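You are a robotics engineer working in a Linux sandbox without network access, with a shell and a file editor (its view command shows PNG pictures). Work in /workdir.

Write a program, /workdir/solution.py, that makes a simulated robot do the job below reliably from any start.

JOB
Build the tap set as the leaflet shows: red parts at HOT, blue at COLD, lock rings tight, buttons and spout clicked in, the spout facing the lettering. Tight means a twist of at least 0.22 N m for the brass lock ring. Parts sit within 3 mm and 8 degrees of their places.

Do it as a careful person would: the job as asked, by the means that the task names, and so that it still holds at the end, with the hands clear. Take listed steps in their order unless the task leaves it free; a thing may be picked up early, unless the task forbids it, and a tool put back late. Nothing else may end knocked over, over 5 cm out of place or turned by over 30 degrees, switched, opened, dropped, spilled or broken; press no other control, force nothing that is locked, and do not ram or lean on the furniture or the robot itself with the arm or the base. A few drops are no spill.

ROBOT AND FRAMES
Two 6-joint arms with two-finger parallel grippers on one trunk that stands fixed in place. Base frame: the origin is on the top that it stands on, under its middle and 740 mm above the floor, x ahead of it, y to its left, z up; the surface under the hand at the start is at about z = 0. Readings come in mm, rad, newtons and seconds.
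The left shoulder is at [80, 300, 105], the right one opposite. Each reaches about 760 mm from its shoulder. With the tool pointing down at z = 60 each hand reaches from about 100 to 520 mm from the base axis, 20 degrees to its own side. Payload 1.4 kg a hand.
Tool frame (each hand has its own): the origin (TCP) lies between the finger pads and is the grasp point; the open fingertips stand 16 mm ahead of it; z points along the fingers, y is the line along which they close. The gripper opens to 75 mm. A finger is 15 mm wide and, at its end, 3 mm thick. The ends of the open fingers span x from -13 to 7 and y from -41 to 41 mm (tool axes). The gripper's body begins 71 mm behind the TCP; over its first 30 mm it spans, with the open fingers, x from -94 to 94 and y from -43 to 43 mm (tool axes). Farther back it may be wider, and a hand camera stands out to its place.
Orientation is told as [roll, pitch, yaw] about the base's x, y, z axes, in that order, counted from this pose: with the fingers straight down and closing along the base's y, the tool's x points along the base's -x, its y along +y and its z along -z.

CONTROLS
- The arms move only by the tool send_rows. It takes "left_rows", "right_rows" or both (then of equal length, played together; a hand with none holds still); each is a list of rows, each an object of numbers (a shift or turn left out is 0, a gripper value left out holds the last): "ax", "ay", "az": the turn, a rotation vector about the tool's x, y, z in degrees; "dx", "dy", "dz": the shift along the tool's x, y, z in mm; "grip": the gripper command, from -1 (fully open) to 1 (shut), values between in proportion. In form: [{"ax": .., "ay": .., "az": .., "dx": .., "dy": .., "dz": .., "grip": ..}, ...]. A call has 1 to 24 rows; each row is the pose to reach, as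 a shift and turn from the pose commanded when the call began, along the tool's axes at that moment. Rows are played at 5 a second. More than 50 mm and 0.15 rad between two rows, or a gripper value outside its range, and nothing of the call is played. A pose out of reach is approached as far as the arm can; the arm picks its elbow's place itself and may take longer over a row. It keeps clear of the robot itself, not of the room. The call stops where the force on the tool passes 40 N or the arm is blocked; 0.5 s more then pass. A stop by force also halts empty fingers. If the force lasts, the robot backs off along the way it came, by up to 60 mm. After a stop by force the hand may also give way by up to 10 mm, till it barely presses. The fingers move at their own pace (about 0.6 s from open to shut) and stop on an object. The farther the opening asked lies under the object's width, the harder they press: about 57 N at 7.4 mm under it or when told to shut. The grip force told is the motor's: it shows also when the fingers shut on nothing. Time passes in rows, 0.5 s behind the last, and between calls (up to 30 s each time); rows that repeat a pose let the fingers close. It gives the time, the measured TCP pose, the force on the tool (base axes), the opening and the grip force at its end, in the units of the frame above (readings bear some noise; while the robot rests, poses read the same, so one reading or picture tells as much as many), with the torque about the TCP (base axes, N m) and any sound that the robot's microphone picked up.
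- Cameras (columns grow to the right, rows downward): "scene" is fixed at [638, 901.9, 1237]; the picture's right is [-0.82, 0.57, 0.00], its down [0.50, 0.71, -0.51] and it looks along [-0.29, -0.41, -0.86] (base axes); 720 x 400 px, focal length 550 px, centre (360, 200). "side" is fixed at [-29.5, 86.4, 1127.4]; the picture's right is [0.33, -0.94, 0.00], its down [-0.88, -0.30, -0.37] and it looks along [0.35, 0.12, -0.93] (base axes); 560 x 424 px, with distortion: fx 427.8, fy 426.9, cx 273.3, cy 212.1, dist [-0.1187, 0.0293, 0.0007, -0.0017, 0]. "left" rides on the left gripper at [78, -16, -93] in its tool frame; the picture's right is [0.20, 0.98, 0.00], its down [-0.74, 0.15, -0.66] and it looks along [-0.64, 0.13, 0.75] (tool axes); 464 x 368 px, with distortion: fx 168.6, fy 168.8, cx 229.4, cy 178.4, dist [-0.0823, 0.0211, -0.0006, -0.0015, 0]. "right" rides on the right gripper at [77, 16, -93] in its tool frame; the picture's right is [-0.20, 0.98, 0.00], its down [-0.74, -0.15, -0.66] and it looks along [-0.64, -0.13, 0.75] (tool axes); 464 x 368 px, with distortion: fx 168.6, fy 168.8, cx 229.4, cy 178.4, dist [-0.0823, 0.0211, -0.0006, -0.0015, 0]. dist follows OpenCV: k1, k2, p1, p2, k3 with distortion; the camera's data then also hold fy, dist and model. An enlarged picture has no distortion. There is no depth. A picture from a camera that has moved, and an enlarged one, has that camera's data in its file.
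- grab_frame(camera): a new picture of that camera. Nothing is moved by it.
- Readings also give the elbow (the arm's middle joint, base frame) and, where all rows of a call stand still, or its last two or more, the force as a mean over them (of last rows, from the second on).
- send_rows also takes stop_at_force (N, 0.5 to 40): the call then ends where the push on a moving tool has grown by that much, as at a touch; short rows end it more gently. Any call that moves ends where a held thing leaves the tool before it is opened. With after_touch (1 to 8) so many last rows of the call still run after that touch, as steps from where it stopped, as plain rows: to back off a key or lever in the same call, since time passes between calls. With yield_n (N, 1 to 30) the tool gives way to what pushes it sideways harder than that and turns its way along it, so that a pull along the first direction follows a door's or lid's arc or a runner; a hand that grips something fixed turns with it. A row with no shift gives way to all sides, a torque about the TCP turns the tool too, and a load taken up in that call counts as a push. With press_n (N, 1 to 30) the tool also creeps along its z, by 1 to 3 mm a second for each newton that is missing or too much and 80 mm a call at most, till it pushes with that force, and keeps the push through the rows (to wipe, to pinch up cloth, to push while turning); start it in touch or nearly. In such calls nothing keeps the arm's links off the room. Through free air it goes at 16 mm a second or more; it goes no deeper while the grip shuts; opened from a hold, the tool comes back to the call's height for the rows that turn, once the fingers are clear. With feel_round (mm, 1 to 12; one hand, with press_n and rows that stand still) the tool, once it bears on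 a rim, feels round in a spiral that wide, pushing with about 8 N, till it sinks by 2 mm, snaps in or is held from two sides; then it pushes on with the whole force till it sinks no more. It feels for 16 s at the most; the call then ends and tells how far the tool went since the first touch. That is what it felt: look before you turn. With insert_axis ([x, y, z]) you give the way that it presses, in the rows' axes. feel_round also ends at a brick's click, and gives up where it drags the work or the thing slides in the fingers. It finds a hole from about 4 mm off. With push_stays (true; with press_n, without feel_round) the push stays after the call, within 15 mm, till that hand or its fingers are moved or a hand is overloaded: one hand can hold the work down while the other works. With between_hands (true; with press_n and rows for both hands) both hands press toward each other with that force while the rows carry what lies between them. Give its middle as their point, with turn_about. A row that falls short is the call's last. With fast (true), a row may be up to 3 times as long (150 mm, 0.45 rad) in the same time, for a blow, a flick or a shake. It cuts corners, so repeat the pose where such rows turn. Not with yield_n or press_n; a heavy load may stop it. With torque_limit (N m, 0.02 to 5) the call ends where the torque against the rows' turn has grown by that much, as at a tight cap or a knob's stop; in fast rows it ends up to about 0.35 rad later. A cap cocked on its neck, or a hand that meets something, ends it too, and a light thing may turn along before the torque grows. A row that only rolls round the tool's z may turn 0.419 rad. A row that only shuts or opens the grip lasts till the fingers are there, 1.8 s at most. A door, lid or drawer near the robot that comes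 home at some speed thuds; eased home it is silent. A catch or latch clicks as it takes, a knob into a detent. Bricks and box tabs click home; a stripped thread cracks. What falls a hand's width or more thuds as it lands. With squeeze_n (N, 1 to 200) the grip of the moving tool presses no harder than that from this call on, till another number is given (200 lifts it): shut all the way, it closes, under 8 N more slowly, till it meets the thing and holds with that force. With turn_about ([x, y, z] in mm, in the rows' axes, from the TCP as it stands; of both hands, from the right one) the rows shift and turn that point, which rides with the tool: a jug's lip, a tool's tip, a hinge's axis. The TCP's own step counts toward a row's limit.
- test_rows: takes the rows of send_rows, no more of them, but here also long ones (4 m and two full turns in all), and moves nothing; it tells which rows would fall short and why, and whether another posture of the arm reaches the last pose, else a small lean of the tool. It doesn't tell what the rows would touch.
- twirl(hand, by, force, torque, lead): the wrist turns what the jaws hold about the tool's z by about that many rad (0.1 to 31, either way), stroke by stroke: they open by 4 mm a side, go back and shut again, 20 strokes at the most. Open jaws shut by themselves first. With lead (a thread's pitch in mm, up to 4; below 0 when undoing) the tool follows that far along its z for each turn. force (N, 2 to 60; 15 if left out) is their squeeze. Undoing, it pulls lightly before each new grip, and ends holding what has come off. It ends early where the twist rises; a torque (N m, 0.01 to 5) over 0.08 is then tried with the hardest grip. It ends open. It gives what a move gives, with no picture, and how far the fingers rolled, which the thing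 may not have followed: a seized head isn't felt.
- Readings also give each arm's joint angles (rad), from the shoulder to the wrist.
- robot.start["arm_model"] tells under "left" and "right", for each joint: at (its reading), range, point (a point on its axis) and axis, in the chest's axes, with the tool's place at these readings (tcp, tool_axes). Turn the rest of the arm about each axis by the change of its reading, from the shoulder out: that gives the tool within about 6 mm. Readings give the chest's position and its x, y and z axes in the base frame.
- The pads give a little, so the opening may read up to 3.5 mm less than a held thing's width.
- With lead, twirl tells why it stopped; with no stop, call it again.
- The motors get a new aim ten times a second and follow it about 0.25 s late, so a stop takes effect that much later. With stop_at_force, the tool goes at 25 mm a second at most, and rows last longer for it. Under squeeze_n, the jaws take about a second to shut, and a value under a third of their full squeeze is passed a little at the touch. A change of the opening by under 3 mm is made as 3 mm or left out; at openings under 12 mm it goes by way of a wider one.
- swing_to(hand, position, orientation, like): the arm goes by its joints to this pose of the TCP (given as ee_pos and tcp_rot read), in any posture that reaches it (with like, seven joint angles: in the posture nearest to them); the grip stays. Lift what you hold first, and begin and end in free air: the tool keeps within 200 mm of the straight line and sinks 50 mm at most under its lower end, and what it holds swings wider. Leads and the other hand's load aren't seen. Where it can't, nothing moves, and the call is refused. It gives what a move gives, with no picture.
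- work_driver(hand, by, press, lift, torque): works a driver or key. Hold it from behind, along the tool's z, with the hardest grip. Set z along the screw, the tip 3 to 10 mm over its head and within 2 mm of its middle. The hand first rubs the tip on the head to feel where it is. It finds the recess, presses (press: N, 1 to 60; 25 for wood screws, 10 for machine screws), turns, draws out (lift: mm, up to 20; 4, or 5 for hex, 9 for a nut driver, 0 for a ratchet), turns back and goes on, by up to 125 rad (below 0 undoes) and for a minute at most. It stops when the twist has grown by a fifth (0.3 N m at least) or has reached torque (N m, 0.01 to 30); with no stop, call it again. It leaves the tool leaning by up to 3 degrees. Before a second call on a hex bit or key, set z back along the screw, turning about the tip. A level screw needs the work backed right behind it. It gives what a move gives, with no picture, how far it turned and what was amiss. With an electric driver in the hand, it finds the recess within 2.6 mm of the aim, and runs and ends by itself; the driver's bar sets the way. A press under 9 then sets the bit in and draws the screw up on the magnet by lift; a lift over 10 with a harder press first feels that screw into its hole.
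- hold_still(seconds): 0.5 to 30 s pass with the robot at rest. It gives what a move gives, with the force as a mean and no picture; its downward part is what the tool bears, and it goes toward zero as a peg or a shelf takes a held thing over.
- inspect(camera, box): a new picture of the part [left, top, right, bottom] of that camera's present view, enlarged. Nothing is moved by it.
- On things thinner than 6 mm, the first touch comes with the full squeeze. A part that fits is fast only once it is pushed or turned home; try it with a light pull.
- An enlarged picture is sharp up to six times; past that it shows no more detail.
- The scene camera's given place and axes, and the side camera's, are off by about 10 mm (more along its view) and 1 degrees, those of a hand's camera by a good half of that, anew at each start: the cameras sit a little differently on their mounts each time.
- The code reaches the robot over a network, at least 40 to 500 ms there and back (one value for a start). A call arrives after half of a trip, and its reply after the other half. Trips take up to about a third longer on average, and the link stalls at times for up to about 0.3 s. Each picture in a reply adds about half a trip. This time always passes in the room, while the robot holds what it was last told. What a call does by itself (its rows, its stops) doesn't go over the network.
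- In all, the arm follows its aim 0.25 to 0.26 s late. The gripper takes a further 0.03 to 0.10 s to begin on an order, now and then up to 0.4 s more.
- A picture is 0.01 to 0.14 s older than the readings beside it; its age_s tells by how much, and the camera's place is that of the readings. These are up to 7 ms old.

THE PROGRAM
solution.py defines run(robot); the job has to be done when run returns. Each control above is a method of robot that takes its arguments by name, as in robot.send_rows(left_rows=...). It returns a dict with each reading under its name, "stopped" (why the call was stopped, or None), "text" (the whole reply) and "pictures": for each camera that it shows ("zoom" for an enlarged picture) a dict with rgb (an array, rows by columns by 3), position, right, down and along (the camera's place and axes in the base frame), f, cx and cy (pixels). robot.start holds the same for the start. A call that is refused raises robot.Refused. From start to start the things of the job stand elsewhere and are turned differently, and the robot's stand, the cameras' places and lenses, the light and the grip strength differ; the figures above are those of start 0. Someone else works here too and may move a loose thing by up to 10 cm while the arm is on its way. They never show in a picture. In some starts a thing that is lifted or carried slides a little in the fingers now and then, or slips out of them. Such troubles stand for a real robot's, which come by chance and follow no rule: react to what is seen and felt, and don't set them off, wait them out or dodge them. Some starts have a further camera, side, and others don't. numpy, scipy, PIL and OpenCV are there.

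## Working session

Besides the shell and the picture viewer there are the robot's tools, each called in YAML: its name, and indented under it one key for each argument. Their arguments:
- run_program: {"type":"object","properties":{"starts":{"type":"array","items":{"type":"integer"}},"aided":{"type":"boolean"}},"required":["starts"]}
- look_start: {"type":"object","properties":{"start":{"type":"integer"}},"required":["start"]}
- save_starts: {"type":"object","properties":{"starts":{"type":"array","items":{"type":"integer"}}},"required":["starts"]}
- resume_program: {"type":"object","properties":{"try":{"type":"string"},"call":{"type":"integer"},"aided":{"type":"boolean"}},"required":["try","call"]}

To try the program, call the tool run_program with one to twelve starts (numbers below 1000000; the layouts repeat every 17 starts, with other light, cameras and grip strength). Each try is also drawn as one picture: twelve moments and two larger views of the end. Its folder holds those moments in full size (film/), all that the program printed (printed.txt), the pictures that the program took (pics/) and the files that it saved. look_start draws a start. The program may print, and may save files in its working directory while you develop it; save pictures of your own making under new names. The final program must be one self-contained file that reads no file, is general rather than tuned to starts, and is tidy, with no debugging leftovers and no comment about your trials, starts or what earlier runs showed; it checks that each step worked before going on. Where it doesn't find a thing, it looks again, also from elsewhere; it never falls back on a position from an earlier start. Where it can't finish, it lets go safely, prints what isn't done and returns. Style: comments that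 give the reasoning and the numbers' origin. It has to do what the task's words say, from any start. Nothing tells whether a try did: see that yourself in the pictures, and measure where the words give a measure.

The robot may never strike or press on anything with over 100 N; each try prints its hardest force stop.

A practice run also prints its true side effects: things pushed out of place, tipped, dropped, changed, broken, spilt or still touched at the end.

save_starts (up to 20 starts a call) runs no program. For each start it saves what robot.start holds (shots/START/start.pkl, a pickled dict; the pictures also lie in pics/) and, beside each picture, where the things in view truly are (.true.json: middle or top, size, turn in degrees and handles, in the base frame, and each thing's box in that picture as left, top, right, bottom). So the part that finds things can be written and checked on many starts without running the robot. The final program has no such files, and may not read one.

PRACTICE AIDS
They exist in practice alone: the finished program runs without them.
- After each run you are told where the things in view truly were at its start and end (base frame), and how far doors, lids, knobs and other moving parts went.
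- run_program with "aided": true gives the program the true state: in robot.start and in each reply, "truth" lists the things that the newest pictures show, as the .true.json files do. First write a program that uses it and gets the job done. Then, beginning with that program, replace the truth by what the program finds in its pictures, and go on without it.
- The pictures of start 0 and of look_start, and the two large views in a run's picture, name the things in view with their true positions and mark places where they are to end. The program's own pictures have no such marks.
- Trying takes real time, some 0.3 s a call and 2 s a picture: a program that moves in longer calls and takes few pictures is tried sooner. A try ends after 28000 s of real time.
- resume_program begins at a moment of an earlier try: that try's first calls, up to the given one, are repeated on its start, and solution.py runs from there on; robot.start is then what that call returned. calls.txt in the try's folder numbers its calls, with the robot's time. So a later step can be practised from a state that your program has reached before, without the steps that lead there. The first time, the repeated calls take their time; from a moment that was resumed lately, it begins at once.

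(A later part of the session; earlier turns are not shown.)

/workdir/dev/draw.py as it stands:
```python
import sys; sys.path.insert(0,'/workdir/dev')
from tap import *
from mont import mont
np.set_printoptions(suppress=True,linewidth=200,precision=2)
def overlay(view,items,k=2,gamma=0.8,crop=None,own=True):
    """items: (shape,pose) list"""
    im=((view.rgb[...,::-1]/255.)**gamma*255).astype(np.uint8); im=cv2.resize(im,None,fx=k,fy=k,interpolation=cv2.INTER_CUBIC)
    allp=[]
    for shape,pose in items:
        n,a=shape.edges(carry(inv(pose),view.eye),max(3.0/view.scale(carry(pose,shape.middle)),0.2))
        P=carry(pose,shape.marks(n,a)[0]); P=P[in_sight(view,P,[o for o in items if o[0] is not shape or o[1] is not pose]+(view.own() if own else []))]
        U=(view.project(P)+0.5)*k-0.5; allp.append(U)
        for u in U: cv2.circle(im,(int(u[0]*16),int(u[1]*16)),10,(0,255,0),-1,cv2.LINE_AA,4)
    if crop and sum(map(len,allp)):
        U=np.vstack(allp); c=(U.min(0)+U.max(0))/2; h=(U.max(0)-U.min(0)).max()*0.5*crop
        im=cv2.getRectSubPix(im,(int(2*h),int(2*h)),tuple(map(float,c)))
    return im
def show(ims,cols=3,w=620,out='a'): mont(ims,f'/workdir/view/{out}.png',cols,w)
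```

```bash
cd /workdir; cat src/g_bench.py
```

```text
# ----------------------------------------------------------------------------------------------
# What is known of the table, and the choice of grips
# ----------------------------------------------------------------------------------------------

POLE = lathe([(0, 0), (55, 0), (55, 20), (35, 20), (35, 700), (0, 700)], DARK).moved(shift(x=10))
FOOT = block(-38, 38, -102, 102, 0, 4, DARK) + lathe([(0, 4), (38, 4), (38, 150), (0, 150)], DARK)
HOVER, LIFT = 45.0, 35.0      # mm: where a part is looked at before the grip, and how far it is raised after it


def tightness(arm, tools, opening=40.0):
    """The cost of being near the end of the arm's range."""
    room = arm.room(tools, opening)
    return np.where(room > 0.5, np.maximum(15 - room, 0) + 30 * np.maximum(5 - room, 0), np.inf)


def seat_opening(kind):
    """How wide the fingers open to let a part go on its seat. The spout then leans over by some 7 mm."""
    return 55.0 if kind is SPOUT else opening_for(kind.grips.widths.max())


def raised(arm, tools):
    """The poses after lifting: straight up, and also back where the arm is at full stretch."""
    up = shift(z=LIFT) @ tools
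    return np.where((arm.room(up) > 3)[..., None, None], up, up @ shift(z=-30))


def backed(arm, tools, distance):
    """The poses after drawing the open fingers off a part: along themselves, or more upward where the arm would
    fold up too far. That is by 40 degrees at most, the slope of a finger's back, which else would hook the spout."""
    slopes = np.multiply.outer([0, 1], np.clip(np.degrees(np.arctan2(tools[..., 2, 0], -tools[..., 2, 2])), -40, 40))
    along, upward = arm.room(tools @ turn('y', -slopes) @ shift(z=-HOVER) @ turn('y', slopes))
    slope = np.where((along < 12) & (upward > along + 2), slopes[1], 0)
    return tools @ turn('y', -slope) @ shift(z=-np.multiply.outer(distance, np.ones_like(slope))) @ turn('y', slope)


class Bench:
    def __init__(self, robot):
        self.link = Link(robot)
        self.arms = [Arm(self.link, name) for name in ('left', 'right')]
        self.main = self.deck = None      # the arm nearer to the deck fits all parts; the other passes it the far ones
        self.things, self.hot_side = [], 0
        self.busy = None           # the arm at work and the part that it deals with
        self.failed_grips = []     # (arm, pose of the tool)
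        self.lost = []             # things that are no longer where they were, but may still be near there

    def other(self, arm):
        return self.arms[arm is self.arms[0]]

    def choose(self, main):
        self.main = main
        for arm in self.arms:
            self.other(arm).neighbour = arm.skeleton(self.parked(arm))

    def standing(self, without=None):
        """All that stands on the table, as (shape, pose)."""
        loads = [arm.load for arm in self.arms]
        found = [(POLE, np.eye(4))] + [(FOOT, shift(*arm.base[:2])) for arm in self.arms]
        found += [(thing.shape, thing.pose) for thing in self.things if thing is not without and thing not in loads]
        return found + [(DECK, self.deck)] * (self.deck is not None)

    def parked(self, arm):
        """Where an arm waits. The main arm swings outward, so the other can get at parts close to its foot."""
        return arm.around(95, 340, 260, 30) if arm is self.main else arm.around(0, 190, 260, 30)

    def within_reach(self, points):
        """The part of the table that is searched: round the main arm, and up to the other arm's foot."""
        near = [norm(points[..., :2] - arm.base[:2], axis=-1) < 660 for arm in self.arms]
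        return (near[0] | near[1]) & (points[..., 0] > -45) & (points[..., 1] * self.main.side > -345) & (points[..., 1] * self.main.side < 790)

    def heights(self, arm, without=None):
        """What this arm has to keep clear of; that includes the other arm, parked."""
        other = self.other(arm)
        hand = self.parked(other)
        body = other.limbs(hand) + [(shape, hand) for shape in (fingers(75), BODY, CAMERA, WRIST)]
        return Heights(self.standing(without) + body + [(thing.shape, thing.pose) for thing in self.lost])

    @staticmethod
    def pose_costs(arm, tools, openings, heights, backs=(0,)):
        """A cost for each pose of the tool, about in degrees of lean, which also has to be free when the fingers
        are drawn off by the given distances. It is infinite where the pose cannot be taken and rises steeply
        before that, so that a plan still works if the part sits a little differently in the fingers."""
        costs = angle(tools[:, :3, 2], -UP) + 0.15 * np.abs(arm.joints(tools)[:, 5])      # little roll of the wrist
        openings = np.broadcast_to(openings, len(tools))
        for back, opening in itertools.product(backs, np.unique(openings)):
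            left = np.flatnonzero(np.isfinite(costs) & (openings == opening))
            for part in np.array_split(left, len(left) // 1000 + 1):
                poses = backed(arm, tools[part], back) if back else tools[part]
                costs[part] += tightness(arm, poses, opening) / len(backs) + np.where(arm_depths(arm, poses, heights) < 0, 0, np.inf)
                fine = np.isfinite(costs[part])
                points = carry(poses[fine], hand_cloud(opening))
                depths = [np.max(heights.at(points, margin) - points[..., 2], axis=-1) for margin in (0, 2, 6, 14)]
                nearness = [60, 8, 3, 1] @ np.clip(np.add(depths, [[0.8], [0.8], [2.5], [0]]), 0, 10)
                costs[part[fine]] += np.where(depths[0] < 1.5, nearness, np.inf)
        return costs

    def grip_costs(self, arm, kind, poses, numbers, heights):
        """The cost of taking a part that lies in each of these poses by the grip of that number."""
        tools = poses @ kind.grips.before[numbers]
        costs, steep = np.full(len(tools), np.inf), angle(tools[:, :3, 2], -UP) < 61
        tools, numbers = tools[steep], numbers[steep]
        far = np.maximum(norm(tools[:, :2, 3] - arm.base[:2], axis=1) - 520, 0)      # friction spoils fine moves out there
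        costs[steep] = (kind.grips.costs[numbers] + 0.4 * far + tightness(arm, raised(arm, tools)) / 3
                        + self.pose_costs(arm, tools, kind.grips.openings[numbers], heights, (0, HOVER / 2, HOVER)))
        return costs

    def best_grips(self, arm, thing, extra=0.0):
        """The numbers of a thing's grips that this arm can make where the thing is now, and their costs, best
        first. They are tried in the order of their own costs (plus the extra ones) till there are enough."""
        grips, heights = thing.kind.grips, self.heights(arm, thing)
        tools, extra = thing.pose @ grips.before, np.broadcast_to(extra, len(grips.costs))
        least = grips.costs + extra + angle(tools[:, :3, 2], -UP)
        costs = np.full(len(least), np.inf)
        for part in np.array_split(np.argsort(least), len(least) // 2000 + 1):
            if np.sum(costs < least[part[0]] + 25) > 500 and norm(thing.middle[:2] - arm.base[:2]) > 160:
                break
            costs[part] = extra[part] + self.grip_costs(arm, thing.kind, thing.pose, part, heights)
        order = np.flatnonzero(np.isfinite(costs))
        costs[order] += self.penalties(arm, tools[order])
        order = order[np.argsort(costs[order])]
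        return order, costs[order]

    def penalties(self, arm, tools):
        """What these poses of the tool cost more for being like those in which a grip has failed."""
        total = np.zeros(len(tools))
        for failed in [tool for owner, tool in self.failed_grips if owner is arm and len(tools)]:
            apart = gap(failed, tools)
            total += 80 * np.exp(-(norm(apart[:, :3], axis=1) / 20) ** 2 - (norm(apart[:, 3:], axis=1) / 30) ** 2)
        return total

    def seat_costs(self, kind, y, grips, heights):
        """For each grip and each turn of the part on its seat, the cost of fitting it. The spout is turned
        home afterwards, which costs the more the farther it has to go."""
        tools = (self.deck @ shift(y=y) @ kind.turns @ grips[:, None]).reshape(-1, 4, 4)
        costs = tightness(self.main, shift(z=kind.over) @ tools) / 2
        left = np.isfinite(costs)
        costs[left] += self.pose_costs(self.main, shift(z=kind.home) @ tools[left], seat_opening(kind), heights, (0, 25))
        return costs.reshape(len(grips), -1) + (kind is SPOUT) * 0.1 * np.abs(heading(kind.turns[:, :, 0]))

    def direct_grip(self, thing, y):
        """The cost and the number of the best grip with which the main arm can both take a part and fit it."""
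        numbers, costs = self.best_grips(self.main, thing)
        heights, best = self.heights(self.main, thing), (np.inf, None)
        for first in range(0, min(len(numbers), 2400), 60):
            if costs[first] > best[0] - 10:
                break
            chosen = numbers[first:first + 60]
            totals = costs[first:first + 60] + 0.7 * self.seat_costs(thing.kind, y, thing.kind.grips.after[chosen], heights).min(axis=1)
            if totals.min() < best[0]:
                best = totals.min(), chosen[totals.argmin()]
        return best

    def fitting_grips(self, thing, y):
        """The numbers of some good grips with which a part could be taken off the table and fitted, and the
        costs of fitting it with them."""
        grips = thing.kind.grips
        steep = np.any([angle((rest @ grips.after)[:, :3, 2], -UP) < 55 for rest in thing.kind.rests[:1 + (thing.kind is SPOUT)]], axis=0)
        numbers = RANDOM.permutation(np.flatnonzero(steep & (grips.costs < 20)))[:800]
        costs = 0.7 * self.seat_costs(thing.kind, y, grips.after[numbers], self.heights(self.main, thing)).min(axis=1)
        best = np.argsort(costs)[:min(150, np.isfinite(costs).sum())]
        return numbers[best], costs[best]

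    def free_places(self, thing, heights, count=8000):
        """Random poses in which a part could rest on the table, clear of other things and of the arms' feet."""
        kind = thing.kind
        places = shift(RANDOM.uniform(130, 600, count), self.main.side * RANDOM.uniform(-250, 650, count))
        poses = places @ turn('z', RANDOM.uniform(0, 360, count)) @ np.array(kind.rests)[RANDOM.integers(len(kind.rests), size=count)]
        outline = carry(poses, cloud(kind.shape, kind.shape.radius / 3))
        spans = [norm(places[:, :2, 3] - arm.base[:2], axis=1) for arm in self.arms]
        return poses[(heights.at(outline, 24).max(axis=-1) == 0) & (np.min(spans, axis=0) > 250)]

    def prospects(self, thing, poses, numbers, costs):
        """What it would still cost to fit a part from each of these poses, going by twelve of its fitting grips.
        Where none of them can be made, at least being upright and near the main arm counts."""
        away = norm(poses[:, :2, 3] - self.main.base[:2], axis=1)
        least = 400 + 3 * angle(poses[:, :3, 2], UP) * (thing.kind is not SPOUT) + 0.5 * np.abs(away - 330)
        heights = self.heights(self.main, thing)
        for picks in RANDOM.integers(len(numbers), size=(12, len(poses))) if len(numbers) else ():
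            least = np.minimum(least, costs[picks] + self.grip_costs(self.main, thing.kind, poses, numbers[picks], heights))
        return least

    def resting_place(self, arm, thing, grips, costs, poses, prospects):
        """The best of these poses for the arm to set a part down in, with one of these grips: the cost of it
        all, the index of the grip and the pose."""
        heights = self.heights(arm, thing)
        places, picks = RANDOM.integers(len(poses), size=30000), RANDOM.integers(len(grips), size=30000)
        tools = poses[places] @ grips[picks]
        totals = costs[picks] + prospects[places] + np.where(tools[:, 2, 2] < -0.45, tightness(arm, shift(z=LIFT) @ tools) / 2, np.inf)
        best = np.argsort(totals + 0.7 * angle(tools[:, :3, 2], -UP))[:3000]
        totals = totals[best] + 0.7 * self.pose_costs(arm, tools[best], opening_for(thing.kind.grips.widths.max()), heights, (0, HOVER))
        return totals.min(), picks[best[totals.argmin()]], poses[places[best[totals.argmin()]]]

    def better_place(self, thing, y):
        """The best way to fit a part by setting it down elsewhere first: the cost of it all, the arm that moves
        it, the number of its grip and the part's new pose."""
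        poses = self.free_places(thing, self.heights(self.main, thing))
        prospects = self.prospects(thing, poses, *self.fitting_grips(thing, y))
        best = np.inf, None, None, None
        for arm in self.arms:
            numbers, costs = (values[:500] for values in self.best_grips(arm, thing))
            if len(numbers):
                total, k, pose = self.resting_place(arm, thing, thing.kind.grips.after[numbers], costs, poses, prospects)
                if total < best[0]:
                    best = total, arm, numbers[k], pose
        return best

    def way_up(self, thing, y):
        """The best way to right a part that has toppled, given as better_place gives it. The hand takes it leaning
        one way and sets it down leaning the other. The table leaves room for some 42 degrees each way, so a part
        that is upside down is first laid on its side, or is let go a little over the table."""
        kind, count, best = thing.kind, 24000, (np.inf, None, None, None)
        places = self.free_places(thing, self.heights(self.main, thing))[:, :2, 3]
        tilt, askew = angle(thing.pose[:3, 2], UP), 3 * angle(kind.grips.after[:, :3, 2], -UP)
        opening = opening_for(kind.grips.widths.max())
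        for arm in self.arms:
            numbers, costs = (values[:300] for values in self.best_grips(arm, thing, askew))
            if not len(numbers):
                continue
            picks, tilts = RANDOM.integers(len(numbers), size=count), np.clip(tilt - RANDOM.uniform(-5, 120, count), 0, tilt)
            grips = kind.grips.after[numbers[picks]]
            spots = shift(*places[RANDOM.integers(len(places), size=count)].T) @ turn('z', RANDOM.uniform(0, 360, count))
            # The line along which the fingers close stays level, and the part turns about it.
            poses = kind.grounded(spots @ turn('x', tilts) @ turn('z', 180 * RANDOM.integers(2, size=count) - heading(grips[:, :3, 1])))
            rests, drops = kind.falls[tilts.astype(int)], np.maximum(1.5 - lowest(poses @ grips, hand_cloud(opening)), 0)
            poses = shift(z=drops) @ poses
            totals = (costs - askew[numbers])[picks] + 3 * rests + 1.5 * np.abs(tilts - rests) + np.where(drops < 35, 4 * drops, np.inf)
            totals += tightness(arm, poses @ grips) + tightness(arm, shift(z=LIFT) @ poses @ grips) / 2
            left = np.argsort(totals)[:2500]
            totals = totals[left] + 0.7 * self.pose_costs(arm, poses[left] @ grips[left], opening, self.heights(arm, thing), (0, HOVER))
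            # The main hand should be able to take it again from the side of its top.
            again = spots[left] @ shift(z=30) @ turn('x', np.minimum(rests[left], 42))
            totals += np.min([self.pose_costs(self.main, again @ turn('z', spin) @ DOWN, opening, self.heights(self.main, thing)).clip(0, 150)
                              for spin in (90, -90)], axis=0)
            if totals.min() < best[0]:
                best = totals.min(), arm, numbers[picks[left[totals.argmin()]]], poses[left[totals.argmin()]]
        return best

    def slides(self, thing, radius, room):
        """The ways in which a part can be slid over the table to where it is less hemmed in: for each the frame
        with x along it, its length, and a cost for what still hems the part in then."""
        directions, lengths = np.reshape(list(itertools.product(range(0, 360, 10), (15, 30, 45))), (-1, 2)).T
        frames = shift(*thing.middle[:2]) @ turn('z', directions)
        ways = (frames[:, None] @ shift(np.outer(lengths, np.linspace(0, 1, 6))))[..., :3, 3]
        from_foot = np.min([norm(ways[..., :2] - arm.base[:2], axis=-1) for arm in self.arms], axis=0)
        # A part is easily taken 40 mm from other things and 150 mm from an arm's foot.
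        costs = 3 * np.maximum(40 + radius - room.high.distances(ways), 0) + 2 * np.maximum(150 - from_foot, 0)
        gaps = room.low.distances(ways) - radius
        good = (gaps.min(axis=1) >= min(gaps[0, 0], 4)) & (costs[:, -1] < costs[0, 0] - 15) & self.within_reach(ways[:, -1])
        return frames[good], lengths[good], costs[good, -1]

    def best_push(self, thing, count=12000):
        """The best way to slide a squat part out with a fingertip: the cost, the arm, the opening, the tool's
        pose behind the part, its way and the part's. It is pushed with one pad of the open hand, with the back of the shut
        fingers, or with the narrow sides of both as with a fork. The hand may tilt any way that makes room."""
        points, best = dense(thing.shape, thing.pose), (np.inf,)
        radius, height = norm((points - thing.middle)[:, :2], axis=1).max(), points[:, 2].max()
        room = Undercut(self.heights(self.main, thing), self.standing(thing))
        frames, lengths, rest = self.slides(thing, radius, room)
        if height > 45 or thing.kind is SPOUT or not len(frames):      # a taller part would topple, and one on the deck would fall
            return best
        # The opening, the place on the fingers that pushes, and the hand's heading from the push's.
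        wide = {min(round(2 * radius + extra), 75) for extra in (12, 35, 60)}
        modes = [(round(radius), 7.5, 0, 180)] + [(max(w, 0), 0, side * w / 2, side * 90) for w in (-4, *wide) for side in (1, -1)]
        openings, x, y, facings = np.array(modes)[RANDOM.integers(len(modes), size=count)].T
        picks, (aside, ahead) = RANDOM.integers(len(frames), size=count), RANDOM.uniform([-35, -25], [35, 22], (count, 2)).T
        slack = 3 + height * np.tan(np.radians(np.maximum(ahead + 9 * (openings == 0), 0)))      # a finger's back slopes by 9 degrees
        tools = frames[picks] @ shift(-radius - slack) @ turn('x', aside) @ turn('y', ahead) @ turn('z', facings) @ DOWN @ shift(-x, -y, 4 - TIP)
        raises = np.zeros(count)
        for opening in np.unique(openings):
            raises[openings == opening] = 1.5 - lowest(tools[openings == opening], hand_cloud(opening))
        tools, slides = shift(z=raises) @ tools, frames[picks, :3, 0] * lengths[picks, None]
        ways = slides + frames[picks, :3, 0] * slack[:, None]
        low = np.flatnonzero(raises < 8)      # pushed any higher, a button tips over
        for arm in self.arms:
            room.high = self.heights(arm, thing)
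            costs = rest[picks[low]] + 0.7 * self.pose_costs(arm, tools[low], openings[low], room, (0, 9, HOVER / 2, HOVER))
            left = np.argsort(costs)[:300]
            costs, left = costs[left], low[left]
            for share, backs in ((0.5, (0,)), (1, (0, HOVER / 2, HOVER))):
                costs += 0.3 * self.pose_costs(arm, shift(*share * ways[left].T) @ tools[left], openings[left], room, backs)
            costs += self.penalties(arm, tools[left])
            if costs.min() < best[0]:
                k = left[costs.argmin()]
                best = costs.min(), arm, openings[k], tools[k], ways[k], slides[k]
        return best
```

```bash
cd /workdir; grep -n "allowed\|grip \|costs\|push\|move to\|trouble\| in " runs/048_start15/log.txt | cut -c1-190 | head -90
```

```text
156: 278 costs inf 58.60 inf
157: 278 move to [307.39 106.93   0.  ] 0.00
158: 278 grip left red valve [217.36 206.31  38.08] lean 0.59 opening 23
159: 283 allowed True 85.27
161: 304 in [-0.06  0.24  0.45 -0.37  0.02  0.04]
164: 328 costs 41.88 inf inf
165: 328 grip right red valve [307.54 106.65  38.03] lean 7.27 opening 23
166: 329 allowed True 183.92
168: 347 in [ 0.19 -0.12  0.69 -0.13  0.17 -0.03]
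177: 380 costs 13.95 inf inf
178: 380 grip right blue valve [   7.3  -120.33   38.09] lean 0.62 opening 23
179: 382 allowed False 76.76
180: 382 costs 15.65 inf inf
181: 382 grip right blue valve [   7.3  -120.33   38.09] lean 0.62 opening 23
182: 383 allowed False 78.98
183: 383 costs 93.18 inf inf
184: 383 grip right blue valve [   7.3  -120.33   38.09] lean 15.29 opening 23
185: 385 allowed False 13.66
186: 385 costs 93.96 inf inf
187: 385 grip right blue valve [   7.3  -120.33   38.09] lean 0.62 opening 23
188: 386 allowed False 76.76
189: 386 costs 95.66 inf inf
190: 386 grip right blue valve [   7.3  -120.33   38.09] lean 0.62 opening 23
191: 388 allowed False 78.98
192: 388 costs 146.00 95.61 inf
193: 388 move to [350.65 -19.61   0.  ] 0.00
194: 388 grip left blue valve [   7.3  -120.33   38.09] lean 15.56 opening 23
195: 392 allowed True 53.56
197: 411 in [-0.51 -0.52 -0.5  -0.03  0.05  0.1 ]
200: 438 costs 9.63 inf inf
201: 438 grip right blue valve [350.   -20.2   38.02] lean 0.11 opening 23
202: 439 allowed True 117.01
204: 456 in [-0.61  0.09 -0.14  0.04 -0.34 -0.06]
213: 481 costs 90.71 inf inf
214: 481 grip right lock ring [160.72 181.66   8.46] lean 30.93 opening 52.00
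215: 485 allowed True 17.23
217: 491 costs 88.69 inf inf
218: 491 grip right lock ring [159.35 182.9    8.27] lean 30.44 opening 52.00
219: 494 allowed True 15.95
221: 506 in [ 0.28 -0.54  0.49  0.12  0.03 -0.06]
263: 852 >> send_rows {'stopped': 'stopped in row 5 (right hand): the torque grew by the amount asked; the commanded pose is now the measured one'}
275: 868 costs 297.78 66.08 inf
276: 868 move to [345.59 -65.46   0.  ] 0.00
277: 868 grip left lock ring [-21.18 211.09   8.28] lean 0.90 opening 52.00
278: 877 allowed False 21.36
279: 877 costs 297.78 60.52 inf
280: 877 move to [249.9  121.37   0.  ] 0.00
281: 877 grip left lock ring [-21.18 211.09   8.28] lean 0.90 opening 52.00
282: 884 allowed False 15.11
283: 884 costs 297.78 100.80 inf
284: 884 move to [247.63 112.35   0.  ] 0.00
285: 884 grip left lock ring [-21.18 211.09   8.28] lean 0.90 opening 52.00
286: 892 allowed False 13.26
287: 892 costs 297.78 102.84 inf
288: 892 move to [258.9  116.85   0.  ] 0.00
289: 892 grip left lock ring [-21.18 211.09   8.28] lean 22.41 opening 52.00
290: 900 allowed False 29.99
291: 900 costs 297.78 145.67 40.03
292: 900 push 0.00 [-15.39 -42.29   0.  ] 7.85
293: 900 grip left lock ring [-21.18 211.09   8.28] lean 7.85 opening 0.00
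294: 908 allowed False 11.97
295: 908 costs 297.78 136.03 51.47
296: 908 push 75.00 [ -7.81 -44.32   0.  ] 3.99
297: 908 grip left lock ring [-21.18 211.09   8.28] lean 3.99 opening 75.00
298: 918 allowed False 23.99
299: 918 costs 297.78 131.25 52.32
300: 918 push 71.00 [-15.   -25.98   0.  ] 10.48
301: 918 grip left lock ring [-21.18 211.09   8.28] lean 10.48 opening 71.00
302: 927 allowed False 6.27
303: 927 costs 297.78 136.82 56.60
304: 927 push 0.00 [-22.98 -19.28   0.  ] 10.94
305: 927 grip left lock ring [-21.18 211.09   8.28] lean 10.94 opening 0.00
306: 937 allowed False 7.48
307: 937 costs 297.78 151.34 77.00
308: 937 push 0.00 [ -7.81 -44.32   0.  ] 30.79
309: 937 grip left lock ring [-21.18 211.09   8.28] lean 30.79 opening 0.00
310: 946 allowed False 18.80
311: 946 costs 297.78 149.32 80.96
312: 946 push 0.00 [-22.98 -19.28   0.  ] 7.79
313: 946 grip left lock ring [-21.18 211.09   8.28] lean 7.79 opening 0.00
314: 956 allowed False 11.07
315: 956 costs 297.78 147.14 87.85
316: 956 push 18.00 [  7.81 -44.32   0.  ] 13.39
317: 956 grip left lock ring [-21.18 211.09   8.28] lean 13.39 opening 18.00
318: 966 allowed False 29.70
319: 966 costs 297.78 146.13 96.89
320: 966 push 0.00 [-15.39 -42.29   0.  ] 21.10
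321: 966 grip left lock ring [-21.18 211.09   8.28] lean 21.10 opening 0.00
322: 976 allowed False -0.24
323: 976 TROUBLE no grip on the lock ring lets it be fitted
```

```bash
cd /workdir; cat dev/devlog.py; grep -n "test_rows" runs/048_start15/moves.txt | cut -c1-330 | head -20; grep -n "test_rows" runs/048_start15/calls.txt | cut -c1-300 | head
```

```text
import sys,pickle,time,traceback,copy; sys.path.insert(0,'/workdir/dev')
import draw
from tap import *
KIND={'red valve':RED_VALVE,'blue valve':BLUE_VALVE,'silver bell cover':BELL,'gold cross handle':HANDLE,'gold spout collar':COLLAR,'brass lock ring':RING,'red button':RED_BUTTON,'blue button':BLUE_BUTTON,'silver spout':SPOUT,'valve block':BLOCK,'tap set leaflet':LEAFLET}
LOG=open('log.txt','w',buffering=1)
def fmt(v): return np.array2string(np.array(v,float),precision=2,suppress_small=True,max_line_width=300) if isinstance(v,np.ndarray) or isinstance(v,list) and v and not isinstance(v[0],str) else '%.2f'%v if isinstance(v,(float,np.floating)) else str(v)
def pack(v): return dict(rgb=v.rgb,f=v.focal[0],fy=v.focal[1],cx=v.centre[0],cy=v.centre[1],dist=v.dist,position=v.pose[:3,3],right=v.pose[:3,0],down=v.pose[:3,1],along=v.pose[:3,2],hand=v.hand,opening=v.opening,arm=v.arm.name)
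class Dev:
    n=0
    def log(s,*v): print('%4.0f'%s.link.readings['clock'],*map(fmt,v),file=LOG)
    def note(s,tag,thing,view,fit,*more):
        if tag=='map': return pickle.dump((s.deck,[(t.kind.name,t.pose) for t in s.things],[a.errors for a in s.arms]),open('found.pkl','wb'))
        Dev.n+=1; D=dict(tag=tag,deck=s.deck,things=[(t.kind.name,t.pose) for t in s.things])
        if fit is None:
            D.update(view=pack(thing),more=view if tag=='seed' else view and view[:1]); s.log('#%d'%Dev.n,tag,thing.arm.name,thing.eye.round(),'cpu %.0f'%time.process_time())
        else:
            ref=view.hand@view.arm.held if tag=='held' else thing.pose
            s.log('#%d'%Dev.n,tag,thing.kind.name,fit.quality,*more,fit.pose[:3,3].round() if tag=='try' else gap(ref,fit.pose),*([(inv(view.hand)@fit.pose)[:3,3]] if tag=='held' else []))
            D.update(view=pack(view),name=thing.kind.name,pose=fit.pose,guess=ref,q=fit.quality,more=more)
            cv2.imwrite(f'{Dev.n:03d}_{tag}.jpg',draw.overlay(view,[(thing.shape,fit.pose)],k=1)[::-1,::-1])
        pickle.dump(D,open(f'{Dev.n:03d}.pkl','wb'))
SEEN={}; ARMS=[]
_init=Arm.__init__
def init(self,*a): _init(self,*a); ARMS.append(self)
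Arm.__init__=init
_call=Link.call
def call(self,control,**kw):
    r=_call(self,control,**kw)
    for t in (r.get('truth') or []):
        L=SEEN.setdefault(t['name'],[]); c=np.array(t['centre']); two=t['name'] in ('silver bell cover','gold cross handle','brass lock ring')
        o=min(L,key=lambda o:norm(o[0]-c),default=None)
        if o is None or two and norm(o[0]-c)>30: L.append([c,t['yaw'],t['tilt'],self.readings['clock']]); continue
        if (norm(o[0]-c)>1.8 or abs(t['tilt']-o[2])>3) and not any(a.load and KIND[t['name']] is a.load.kind for a in ARMS) and c[2]<58+80*('leaflet' in t['name'] or 'spout' in t['name']):
            print('%4.0f'%self.readings['clock'],'MOVED',t['name'],o[0],'->',c,'yaw',o[1],t['yaw'],'tilt',t['tilt'],'since %.0f'%o[3],file=LOG)
        o[:]=c,t['yaw'],t['tilt'],self.readings['clock']
    if control not in ('inspect','grab_frame','test_rows'):
        odd={k:v for k,v in r.items() if (not k.startswith(('left','right','chest','clock','text','pictures','truth','stopped in','hardest','stops so far')) or 'reach' in k) and v is not None}
        if odd: print('%4.0f'%r.get('clock',0),'>>',control,str(odd)[:400],file=LOG)
    return r
Link.call=call
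MOV=open('moves.txt','w',buffering=1)
_play=Arm.play
def play(self,goals,rest=0,**o):
    want=goals[-1]
    try: _play(self,goals,rest,**o)
    finally:
        R=self.link.readings
        print('%4.0f'%R['clock'],self.name[0],sys._getframe(2).f_code.co_name,sys._getframe(3).f_code.co_name,len(goals),'at',fmt(self.pose[:3,3].round(1)),'q',fmt(self.joints(self.read).round()),'cmd-read',fmt(self.joints(want)-self.joints(self.read)),'F',fmt(R[self.name+'_ft_force']),file=MOV)
Arm.play=play
def guarded(f):
    def g(robot):
        try: f(robot)
        except BaseException: traceback.print_exc(file=LOG); print('CRASH')
    return g

class Proxy:
    def __init__(s,robot,n): s.r=robot; s.start=pickle.load(open(f'/workdir/shots/{n}/start.pkl','rb'))
    def __getattr__(s,k): return getattr(s.r,k)
BY={k.name:k for k in KIND.values()}
def resumed(J,robot,run,number,held=None):
    """A job object as it stood at picture 'number' of an earlier run (held: number of the last 'held' picture)."""
    j=J(Proxy(robot,int(run.split('start')[1])))
    D=pickle.load(open(f'/workdir/runs/{run}/{number:03d}.pkl','rb')); F=pickle.load(open(f'/workdir/runs/{run}/found.pkl','rb'))
    j.link.readings.update(robot.start); j.deck=D['deck']; j.choose(j.arms[int(j.deck[1,3]<0)]); j.hot_side=1
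    for a,e in zip(j.arms,F[2]): a.set_errors(e); a.anchor()
    j.things=[Thing(BY[n],p) for n,p in D['things']]
    for t in j.things:
        g=gap(j.deck,t.pose); t.fitted=abs(g[0])<0.01 and min(abs(g[1]-y) for y in (-100,0,100))<0.01 and t.kind is not SPOUT
    if held:
        H=pickle.load(open(f'/workdir/runs/{run}/{held:03d}.pkl','rb')); a=j.arms[H['view']['arm']=='right']
        a.load=[t for t in j.things if t.kind.name==H['name'] and not t.fitted][0]; a.held=inv(H['view']['hand'])@H['pose']
    return j
def tr(j,name='silver spout'):
    r=j.link.call('grab_frame',camera='scene')
    return [(t['centre'],t['yaw'],t['tilt']) for t in r['truth'] if t['name']==name]
25:25 29.1 s test_rows
29:29 33.5 s test_rows
33:33 37.0 s test_rows
37:37 41.2 s test_rows
41:41 45.1 s test_rows
45:45 50.3 s test_rows
53:53 61.0 s test_rows
57:57 67.8 s test_rows
58:58 68.0 s test_rows
59:59 68.1 s test_rows
```

```bash
cd /workdir; cat src/e_room.py; cat src/h_find.py
```

```text
# ----------------------------------------------------------------------------------------------
# Room to move
# ----------------------------------------------------------------------------------------------

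@functools.lru_cache(64)
def cloud(shape, spacing):
    return shape.scatter(int(shape.areas.sum() / spacing ** 2))[0]


def dense(shape, pose):
    return carry(pose, cloud(shape, 1.2 if shape.radius < 180 else 2.5))


@functools.lru_cache(64)
def hand_cloud(opening):
    """Points on the hand, densest at the fingertips, which come nearest to things."""
    corners = prism([*FINGER[:-1], (*FINGER[-2][:4], TIP)], DARK).skins[0][0][1:-1]
    rails = [np.linspace(a, b, n).reshape(-1, 3) for a, b, n in zip(corners[:-1], corners[1:], (1, 2, 6, 7, 2))]
    tip = np.linspace(corners[-2:, :2].reshape(-1, 3), corners[-2:, :1:-1].reshape(-1, 3), 2).reshape(-1, 3)
    finger = np.vstack([*rails, tip, corners.mean(axis=1)]) + [0, opening / 2, 0]
    # The bulky parts count 4 mm larger than they are, since they are farther from what the camera measures.
    bulk = [shape.middle + (shape.high - shape.low + 8) / 2 * grid((1, 0.5), (1, 0.5), (1, 1)) for shape in (BODY, CAMERA, WRIST)]
    return np.vstack([finger, finger * [1, -1, 1], *bulk])


class Heights:
    """The height of whatever stands at each place, for keeping clear of it."""

    CELL, CORNER, SIZE = 2.0, np.array([-300.0, -1100.0]), (650, 1100)

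    def __init__(self, things, below=np.inf):
        self.maps = {0: np.zeros(self.SIZE, np.float32)}
        for shape, pose in things:
            points = dense(shape, pose)
            points = points[points[:, 2] < below]
            np.maximum.at(self.maps[0], self.cells(points), points[:, 2].astype(np.float32))

    def cells(self, points):
        index = np.clip(((points[..., :2] - self.CORNER) / self.CELL).astype(int), 0, np.subtract(self.SIZE, 1))
        return index[..., 0], index[..., 1]

    def at(self, points, margin):
        """The greatest height within this margin of each point."""
        if margin not in self.maps:
            disc = cv2.getStructuringElement(cv2.MORPH_ELLIPSE, (2 * int(margin / self.CELL) + 1,) * 2)
            self.maps[margin] = cv2.dilate(self.maps[0], disc)
        return self.maps[margin][self.cells(points)]

    def distances(self, points):
        """How far each point is, along the table, from the nearest thing."""
        return self.CELL * cv2.distanceTransform((self.maps[0] == 0).astype(np.uint8), cv2.DIST_L2, 5)[self.cells(points)]

    def clearance(self, poses, points, margin):
        """For each pose, how far the lowest of the points stays over what is within the margin."""
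        placed = carry(poses, points)
        return np.min(placed[..., 2] - self.at(placed, margin), axis=-1)

    def shows(self, eyes, points):
        """Whether nothing stands between each eye and each point."""
        ways = unit(eyes[..., None, :] - points)
        return np.all([self.at(p, 2) <= p[..., 2] + 2 for p in (points + ways * d for d in (8, 16, 28, 42, 60, 80, 110, 150))], axis=0)


class Undercut:
    """Heights for fingertips that may reach under the deck's plate, which begins 39 mm over the table."""

    def __init__(self, heights, things):
        self.high, self.low = heights, Heights(things, 37)

    def at(self, points, margin):
        return np.where(points[..., 2] < 33, self.low.at(points, margin), self.high.at(points, margin))


class Cover:
    """What the known things hide in a view, in cells of 0.01 rad, with a rim of one cell for their errors."""

    def __init__(self, view, things):
        self.view, self.cell = view, view.focal[0] / 100
        self.depth = np.full((view.size[::-1] / self.cell).astype(int) + 1, 1e4, np.float32)
        points = np.vstack([dense(*thing) for thing in things])
        pixels = view.project(points)
        seen = view.inside(pixels, 0)
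        np.minimum.at(self.depth, self.cells(pixels[seen]), norm(points[seen] - view.eye, axis=1).astype(np.float32))
        self.depth = cv2.erode(self.depth, np.ones((3, 3)))

    def cells(self, pixels):
        index = (np.clip(pixels, 0, self.view.size - 1) / self.cell).astype(int)
        return index[..., 1], index[..., 0]

    def shows(self, points, pixels):
        return self.view.inside(pixels) & (norm(points - self.view.eye, axis=-1) < self.depth[self.cells(pixels)] + 12)


def arm_depths(arm, poses, heights):
    """For each pose of the hand, how deep the arm's links (35 mm in radius) reach into what stands below them."""
    bones = arm.bones(poses)
    return np.max(heights.at(bones, 36) + 35 - bones[..., 2], axis=-1)


def plan_route(arm, goal, heights, points):
    """True poses from where the arm is to the goal that keep these points (tool axes) and the arm well clear."""
    def depths(poses, margin):
        return np.maximum(-heights.clearance(poses, points, margin), arm_depths(arm, poses, heights))

    ends = np.array([arm.pose, goal])
    a, b = joints = arm.joints(ends)
    folded = arm.joints(arm.around(0, 200, 270, 35))
    shares = np.r_[0:1:6j, 1.08:1.92:13j, 2:3:6j]
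    refused = []
    for boldness in (1, 2, 3):
        # Two waypoints: each end drawn some way toward a high, folded posture, and a little at random.
        draws = RANDOM.random((160, 2, 8))
        draws[0, :, :2] = 0
        vias = joints + draws[..., :1] * (folded - joints) * [0, 1, 1, 1, 0.7, 0]
        vias += boldness * draws[..., 1:2] * (draws[..., 2:] - 0.5) * [20, 30, 30, 30, 20, 0]
        vias[1:] = np.clip(vias[1:], *(arm.limits + [8, -8]).T)
        knots = np.concatenate([np.tile(a, (len(vias), 1, 1)), vias, np.tile(b, (len(vias), 1, 1))], axis=1)
        poses = arm.chain(np.maximum(1 - np.abs(shares[:, None] - np.arange(4)), 0) @ knots)[0]
        lengths = norm(np.diff(carry(poses, [(0, 0, 0), (0, 0, -150)]), axis=1), axis=-1).mean(axis=-1)
        # The arm trails and cuts corners by up to 20 mm, and a part not yet seen may stand 76 mm high.
        lack = (np.maximum(depths(poses, 6) + 10, 0) + 0.15 * np.maximum(depths(poses, 24) + 10, 0) + 0.5 * np.maximum(5 - arm.room(poses), 0)
                + 0.03 * np.maximum(86 - lowest(poses, points), 0))
        costs = np.sum(lengths * (1 + (lack[:, 1:] + lack[:, :-1]) / 2), axis=1)
        ways = [np.concatenate([arm.joint_way(A, B) for A, B in zip(best[:-1], best[1:])]) for best in arm.chain(knots[np.argsort(costs)[:5]])[0]]
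        ways = [way for way in ways if depths(way, 6).max() < max(depths(ends, 6).max() + 3, 0)]
        for way in ways:
            if arm.allows(way):
                return way
        refused += ways
    if refused:      # the robot then leaves out only what it must
        return refused[0]
    raise Trouble('the %s arm finds no free way' % arm.name)
# ----------------------------------------------------------------------------------------------
# Finding things
# ----------------------------------------------------------------------------------------------

COUNTS = {BLOCK: 1, SPOUT: 1, RED_VALVE: 1, BLUE_VALVE: 1, RING: 2, BELL: 2, HANDLE: 2, RED_BUTTON: 1, BLUE_BUTTON: 1, COLLAR: 1}


class Finder(Bench):

    def travel(self, arm, goal):
        """Take the hand, with its load, to a pose; the other arm gets out of the way first."""
        self.park(self.other(arm))
        self.route(arm, goal)

    def park(self, arm):
        if norm(gap(arm.pose, self.parked(arm))[:3]) > 30:
            self.route(arm, self.parked(arm))

    def go_to_look(self, arm, goal):
        """Whether the hand has got to a pose for looking. There are always other such poses to try."""
        try:
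            self.travel(arm, goal)
        except Trouble as trouble:
            self.log('NO LOOK', trouble)
            return False
        return True

    def route(self, arm, goal):
        points = hand_cloud(round(arm.opening))[::3]
        if arm.load:
            points = np.vstack([points, carry(arm.held, cloud(arm.load.shape, arm.load.shape.radius / 4))])
        arm.sag *= 0.5 ** (norm(gap(arm.pose, goal)[:3]) / 150)      # the sag differs from place to place
        arm.follow(plan_route(arm, goal, self.heights(arm), points), 3)

    # -- the beginning

    def begin(self):
        """Raise the hands, find the deck and the leaflet, and calibrate both arms on the deck."""
        calibration = Calibration(self.arms)
        for arm in self.arms:
            arm.follow(line(arm.pose, shift(z=45) @ arm.pose @ turn('y', -10)), 0)
            for facing, lean in ((0, 30), (-20, 45), (-40, 20)):      # dark things behind the fingers can hide them
                arm.follow(arm.joint_way(arm.pose, arm.around(facing, 230, 230, lean)), 3)
                if calibration.see_fingers(arm):
                    break
            else:
                raise Trouble('the %s camera does not show its fingers' % arm.name)
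        self.find_deck(calibration)
        self.choose(min(self.arms, key=lambda arm: norm(arm.base - calibration.deck[:3, 3])))
        main, helper = self.main, self.other(self.main)
        # These poses spread the joints over the range in which the work is done; the hand stays over the deck.
        for x, y, z, lean, spin, aside in ((-70, 0, 170, 25, 0, 0), (-40, -80, 125, 15, 35, 0), (-50, 80, 125, 15, -35, 10),
                                           (-90, 0, 115, 0, 0, -12), (-20, 0, 150, 30, -30, -15), (-20, 60, 140, 25, 40, 15),
                                           (-60, -60, 110, 8, -20, 15), (-10, 0, 110, 15, 0, 0)):
            point = carry(calibration.deck, [x, y, z])
            self.see_deck(calibration, main, tool_at(point, heading(point - main.base) + spin, lean) @ turn('x', aside))
        self.see_leaflet()
        for arm in (main, helper):
            for _ in range(5):
                self.see_deck(calibration, arm, self.new_posture(calibration, arm))
        self.log('deck', self.deck[:3, 3], heading(self.deck[:3, 0]), *(arm.errors for arm in self.arms))

    def new_posture(self, calibration, arm):
        """A pose that shows the deck well, with the joints as unlike those of the earlier sightings as may be."""
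        poses, seen = self.lookouts(arm, carry(self.deck, grid((45, 45), (130, 65), (0, 1)) + 3 * UP))
        earlier = arm.joints(np.array([arm.first] + [read for owner, read, *_ in calibration.sightings if owner is arm]))
        novelty = norm((arm.joints(poses)[:, None] - earlier) * [1.5, 1, 1, 1, 1, 0.4], axis=-1).min(axis=1)
        return poses[np.argmax(novelty * np.minimum(seen.mean(axis=1), 0.6) ** 2)]

    def find_deck(self, calibration):
        for (facing, reach, z, lean), arm in itertools.product(((0, 230, 230, 30), (-25, 230, 230, 30), (0, 180, 180, 12), (-45, 200, 200, 20)), self.arms):
            arm.follow(arm.joint_way(arm.pose, arm.around(facing, reach, z, lean)), 3)
            view = arm.look()
            # Before the calibration, the camera's place is known to some 10 mm and 3 degrees.
            fits = [Fit(DECK, guess, [view], [10, 10, 10, 3, 3, 3], (5, 4, 3, 2, 1, 0.5, 0.3)) for guess in deck_guesses(view)]
            fits = [fit for fit in fits if fit.quality > 0.6 and fit.pose[0, 0] > 0]      # the lettering is on the near side
            arm.follow(arm.joint_way(arm.pose, self.parked(arm)), 0)
            if fits:
                calibration.add(view, finest(fits))
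                self.deck = calibration.deck
                return
        raise Trouble('the deck is not found')

    def see_deck(self, calibration, arm, pose):
        """Add a sighting of the deck from this pose, each half of it in a picture of its own."""
        if arm.room(pose) < 3 or not self.go_to_look(arm, pose):
            return
        points = cloud(DECK, 10.0)
        halves = [carry(self.deck, points[side * points[:, 1] > -10]) for side in (1, -1)]
        views = [arm.zoom(box_round(arm.lens(), half)) for half in halves if arm.lens().inside(arm.lens().project(half)).any()]
        if views:
            # An arm's first sighting may be off by 4 degrees of its wrist, so it begins with a search.
            guess = self.deck
            if not any(sighting[0] is arm for sighting in calibration.sightings):
                offsets = grid((48, 3), (48, 3), (0, 1)) @ views[0].pose[:3, :3].T
                guess = shift(*offsets[sum(edge_scores(DECK, guess, offsets, view, 4.0, view.own()) for view in views).argmax()]) @ guess
            fit = Fit(DECK, guess, views, [5, 5, 5, 2, 2, 2], (4, 2, 1, 0.5, 0.3, 0.2))
            self.note('deck', Thing(Kind('deck', DECK, 0), self.deck), views[0], fit)
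            if fit.quality > GOOD_FIT:
                calibration.add(views[0], fit)
                self.deck = calibration.deck
                self.hot_side += sum(lettering(view, fit.pose) for view in views)

    def see_leaflet(self):
        arm, covers = self.main, []
        for turned in (20, -20, 0, 40, -40):
            facing = heading(self.deck[:3, 3] - arm.base) * arm.side + turned
            arm.follow(arm.joint_way(arm.pose, arm.around(facing, 250, 220, 25)), 3)
            covers.append(self.cover(arm.look()))
            if len(covers) > 1:
                pose, contrast = find_leaflet(covers, self.deck)
                self.log('leaflet', pose[:3, 3], heading(pose[:3, 0]), contrast)
                if contrast > 0.15:
                    break
        self.things.append(Thing(LEAFLET, pose))

    # -- the search

    def cover(self, view, without=None):
        return Cover(view, self.standing(without) + view.own()[:1] + [limb for arm in self.arms for limb in arm.limbs(arm.pose)])

    def missing(self):
        return [kind for kind, count in COUNTS.items() if sum(thing.kind is kind for thing in self.things) < count]

    def search(self, looks, fallen=False, near=None):
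        """Look round till nothing is missing, each time from where most is seen of what is least known. A thing
        that was lost is first looked for near its last place; if it has fallen, it may lie any way up, and also
        on the deck or the block."""
        spots = grid((700, 30), (900, 30), (0, 1))
        spots = spots[self.within_reach(spots)]
        spots = np.vstack([spots + 8 * UP, spots + 120 * UP])
        wanted = (spots[:, 2] < 50) * (1.0 if near is None else 0.02 + closeness(spots, near, 90))
        for _ in range(looks):
            if not self.missing():
                break
            choices = [(arm, *self.lookouts(arm, spots)) for arm in self.arms]
            gains = [seen @ wanted * (1.0 if arm is self.main else 0.7) for arm, _, seen in choices]
            k = int(gains[1].max() > gains[0].max())
            arm, poses, seen = choices[k]
            if self.go_to_look(arm, poses[gains[k].argmax()]):
                wanted *= 1 - 0.8 * seen[gains[k].argmax()]
                for place in self.scan(arm, fallen):
                    wanted += 0.3 * closeness(spots, place, 45)
        self.lost = [thing for thing in self.lost if thing.kind in self.missing()]

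    def lookouts(self, arm, spots):
        """Many safe poses for looking, and for each how well it shows each spot, from 0 to 1."""
        heights = self.heights(arm)
        # The helping arm is not swung outward, where the table ends. Unseen things may stand 140 mm high.
        poses = arm.around(*RANDOM.uniform([-70, 130, 150, 5, -110], [110 if arm is self.main else 5, 420, 300, 45, 110], (1000, 5)).T)
        poses = poses[arm.room(poses) > 6]
        hands = carry(poses, hand_cloud(75)[::3])
        poses = poses[np.min(hands[..., 2] - np.maximum(heights.at(hands, 24) + 25, 155), axis=1) > 0]
        cameras = poses @ arm.mount
        x, y, z = np.moveaxis(carry(inv(cameras), spots), -1, 0)
        far = np.sqrt(x * x + y * y + z * z)
        seen = (np.abs(x) < 1.1 * z) & (y < -0.03 * z) & (y > -0.85 * z)      # the half of the picture that is free of the fingers
        seen = seen * np.clip((620 - far) / 250, 0, 1) * np.clip((cameras[:, 2, 3:] / far - 0.42) / 0.3, 0, 1)
        return poses, seen * heights.shows(cameras[:, :3, 3], spots)

    def scan(self, arm, fallen):
        """Look closely at all that is neither known nor bare in this arm's view. Returns the places of coloured
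        patches that remain unexplained."""
        view, riddles = arm.look(), []
        self.note('scan', view, None, None)
        if BLOCK in self.missing():
            self.see_block(arm, view)
        for holder in [thing for thing in self.things if thing.kind is BLOCK]:
            self.see_spout(arm, view, spouts_in(holder.pose), HOLE_FLOOR, 0.4)
        for level in (0.0, DECK_HEIGHT, BLOCK.shape.high[2]) if fallen else (0.0,):
            ground, bare = self.bare(view, level)
            odd = oddities(view, bare) * bare if bare.sum() > 100 else np.zeros(1)
            for _ in range(20):
                strength = cv2.GaussianBlur(odd, (0, 0), 3.0)
                if strength.max() < 0.2 or not self.missing():
                    break
                at = np.unravel_index(strength.argmax(), strength.shape)
                if self.identify(arm, view, unit(ground[at] - view.eye), level, fallen):
                    odd *= self.bare(view, level)[1]
                elif np.abs(tones(view)[at][0]) > 0.3:
                    riddles.append(ground[at])
                odd *= norm(ground - ground[at], axis=-1) > 28
        return riddles

    def bare(self, view, level):
        """Each pixel's place at this level, and whether nothing but a surface there is expected in it."""
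        pixels = np.moveaxis(np.indices(view.size[::-1])[::-1], 0, -1).astype(float)
        ground = view.at_height(pixels, level)
        steep = (norm(ground - view.eye, axis=-1) < 2.3 * (view.eye[2] - level)) & (pixels[..., 1] < view.centre[1] + 25)
        flat = np.abs(Heights(self.standing()).at(ground, 2) - level) < 3
        return ground, steep & flat & self.within_reach(ground) & self.cover(view).shows(ground, pixels)

    def see_block(self, arm, wide):
        places, widths = blobs(wide, coloured(wide, WOOD) & self.bare(wide, 0.0)[1], 20.0)
        if len(widths) and widths.max() > 70:
            place = places[widths.argmax()]
            view = arm.zoom(box_round(wide, place + grid((115, 115), (115, 115), (0, 1)), 0))
            self.accept(view, [(BLOCK, find_resting(BLOCK, BLOCK.rests[0], view, unit(place - view.eye), 0.0, self.near(place), 42.0))], 0.0)

    def see_spout(self, arm, wide, poses, level, spread=1.0):
        if SPOUT not in self.missing():
            return False
        heights = Heights(self.standing())
        poses, score = find_spout(self.cover(wide), heights, poses, spread)
        self.log('spout score', score)
        if score < 0.4 or not wide.inside(wide.project(carry(poses[0], SPOUT.shape.middle))):
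            return False
        view = zoom_on(arm, SPOUT.shape, poses[0], 15)
        return self.accept(view, [(SPOUT, refit_spout(self.cover(view), heights, poses[0], self.near(poses[0, :3, 3])))], level)

    def near(self, place, without=None):
        return [(shape, pose) for shape, pose in self.standing(without) if norm(carry(pose, shape.middle) - place) < shape.radius + 150]

    def identify(self, arm, wide, ray, level, fallen):
        """Find out which of the missing things lies on this ray, if any."""
        place = wide.on_ray(ray, level + 15)
        view, others = arm.zoom(box_round(wide, place + grid((45, 45), (45, 45), (30, 30)), 0)), self.near(place)
        self.note('seed', view, (ray, level, [k.name for k in self.missing()]), None)
        close = np.zeros(view.size[::-1], np.uint8)
        cv2.circle(close, view.project(place).astype(int), int(42 * view.scale(place)), 1, -1)
        shown = {m for m in (RED, BLUE, BRASS, GOLD, CHROME) if np.sum(coloured(view, m) * close) > 15 * view.scale(place) ** 2}
        kinds = [kind for kind in self.missing() if kind is not SPOUT and shown >= set(kind.shape.materials)]
        fits = [(kind, find_resting(kind, rest, view, ray, level, others)) for kind in kinds for rest in kind.rests[:None if fallen else 1]]
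        return self.accept(view, fits, level, fallen) or self.see_spout(arm, wide, spouts_on(wide, ray), 0.0)

    def accept(self, view, fits, level, fallen=False):
        """Add the best of these (kind, fit) to the known things, if both its edges and its colours are right.
        It has to fit better if much of it is hidden, or if it is large, as more chance edges lie about it then."""
        for kind, fit in sorted(fits, key=lambda pair: -pair[1].quality):
            share, colours = appearance(view, kind.shape, fit.pose, self.near(fit.pose[:3, 3]) + view.own())
            self.note('try', Thing(kind, fit.pose), view, fit, colours, share)
            if fit.quality > GOOD_FIT + 0.13 * (kind in (SPOUT, BLOCK) or share < 0.7) and colours > 0.3 and share > 0.4:
                self.things.append(Thing(kind, kind.seen_resting(fit.pose, view.eye, level), fallen))
                self.log('FOUND', kind.name, self.things[-1].middle)
                return True
        return False

    def search_anew(self, thing):
        """Look for a part, any way up, round its last place. The block may have been moved together with a spout
        that stood in it."""
        gone = [thing] + [other for other in self.things if other.kind is BLOCK and thing.kind is SPOUT]
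        self.things, self.busy = [other for other in self.things if other not in gone], None
        self.lost += gone
        self.search(8, True, thing.middle)

    def loose(self, kind, seat):
        """The part of this kind to be fitted next: the one nearest to its seat."""
        for looks, fallen in ((0, False), (8, False), (8, True)):
            self.search(looks, fallen)
            found = [thing for thing in self.things if thing.kind is kind and not thing.fitted]
            if found:
                return min(found, key=lambda thing: norm(thing.middle - seat[:3, 3]))
        raise Trouble('no loose %s is found' % kind.name)

    def note(self, *values): pass

    def log(self, *values): pass


def closeness(spots, place, reach):
    return np.exp(-0.5 * (norm(spots[:, :2] - place[:2], axis=1) / reach) ** 2)


def oddities(view, bare):
    """From 0 to 1, how much each pixel differs from the bare surface round it. Chrome shows by its
    highlights only, and shadows, which are darker but keep their tint, do not count."""
    levels = tones(view) - np.median(tones(view)[bare], axis=0)
    levels[~bare] = 0
    around = cv2.medianBlur(np.clip(levels[..., 2] * 80 + 128, 0, 255).astype(np.uint8), 51) / 80 - 1.6
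    odd = np.maximum(np.hypot(levels[..., 0], 1.5 * levels[..., 1]) - 0.15, levels[..., 2] - around - 0.12)
    return np.clip(odd / 0.2, 0, 1).astype(np.float32)
```

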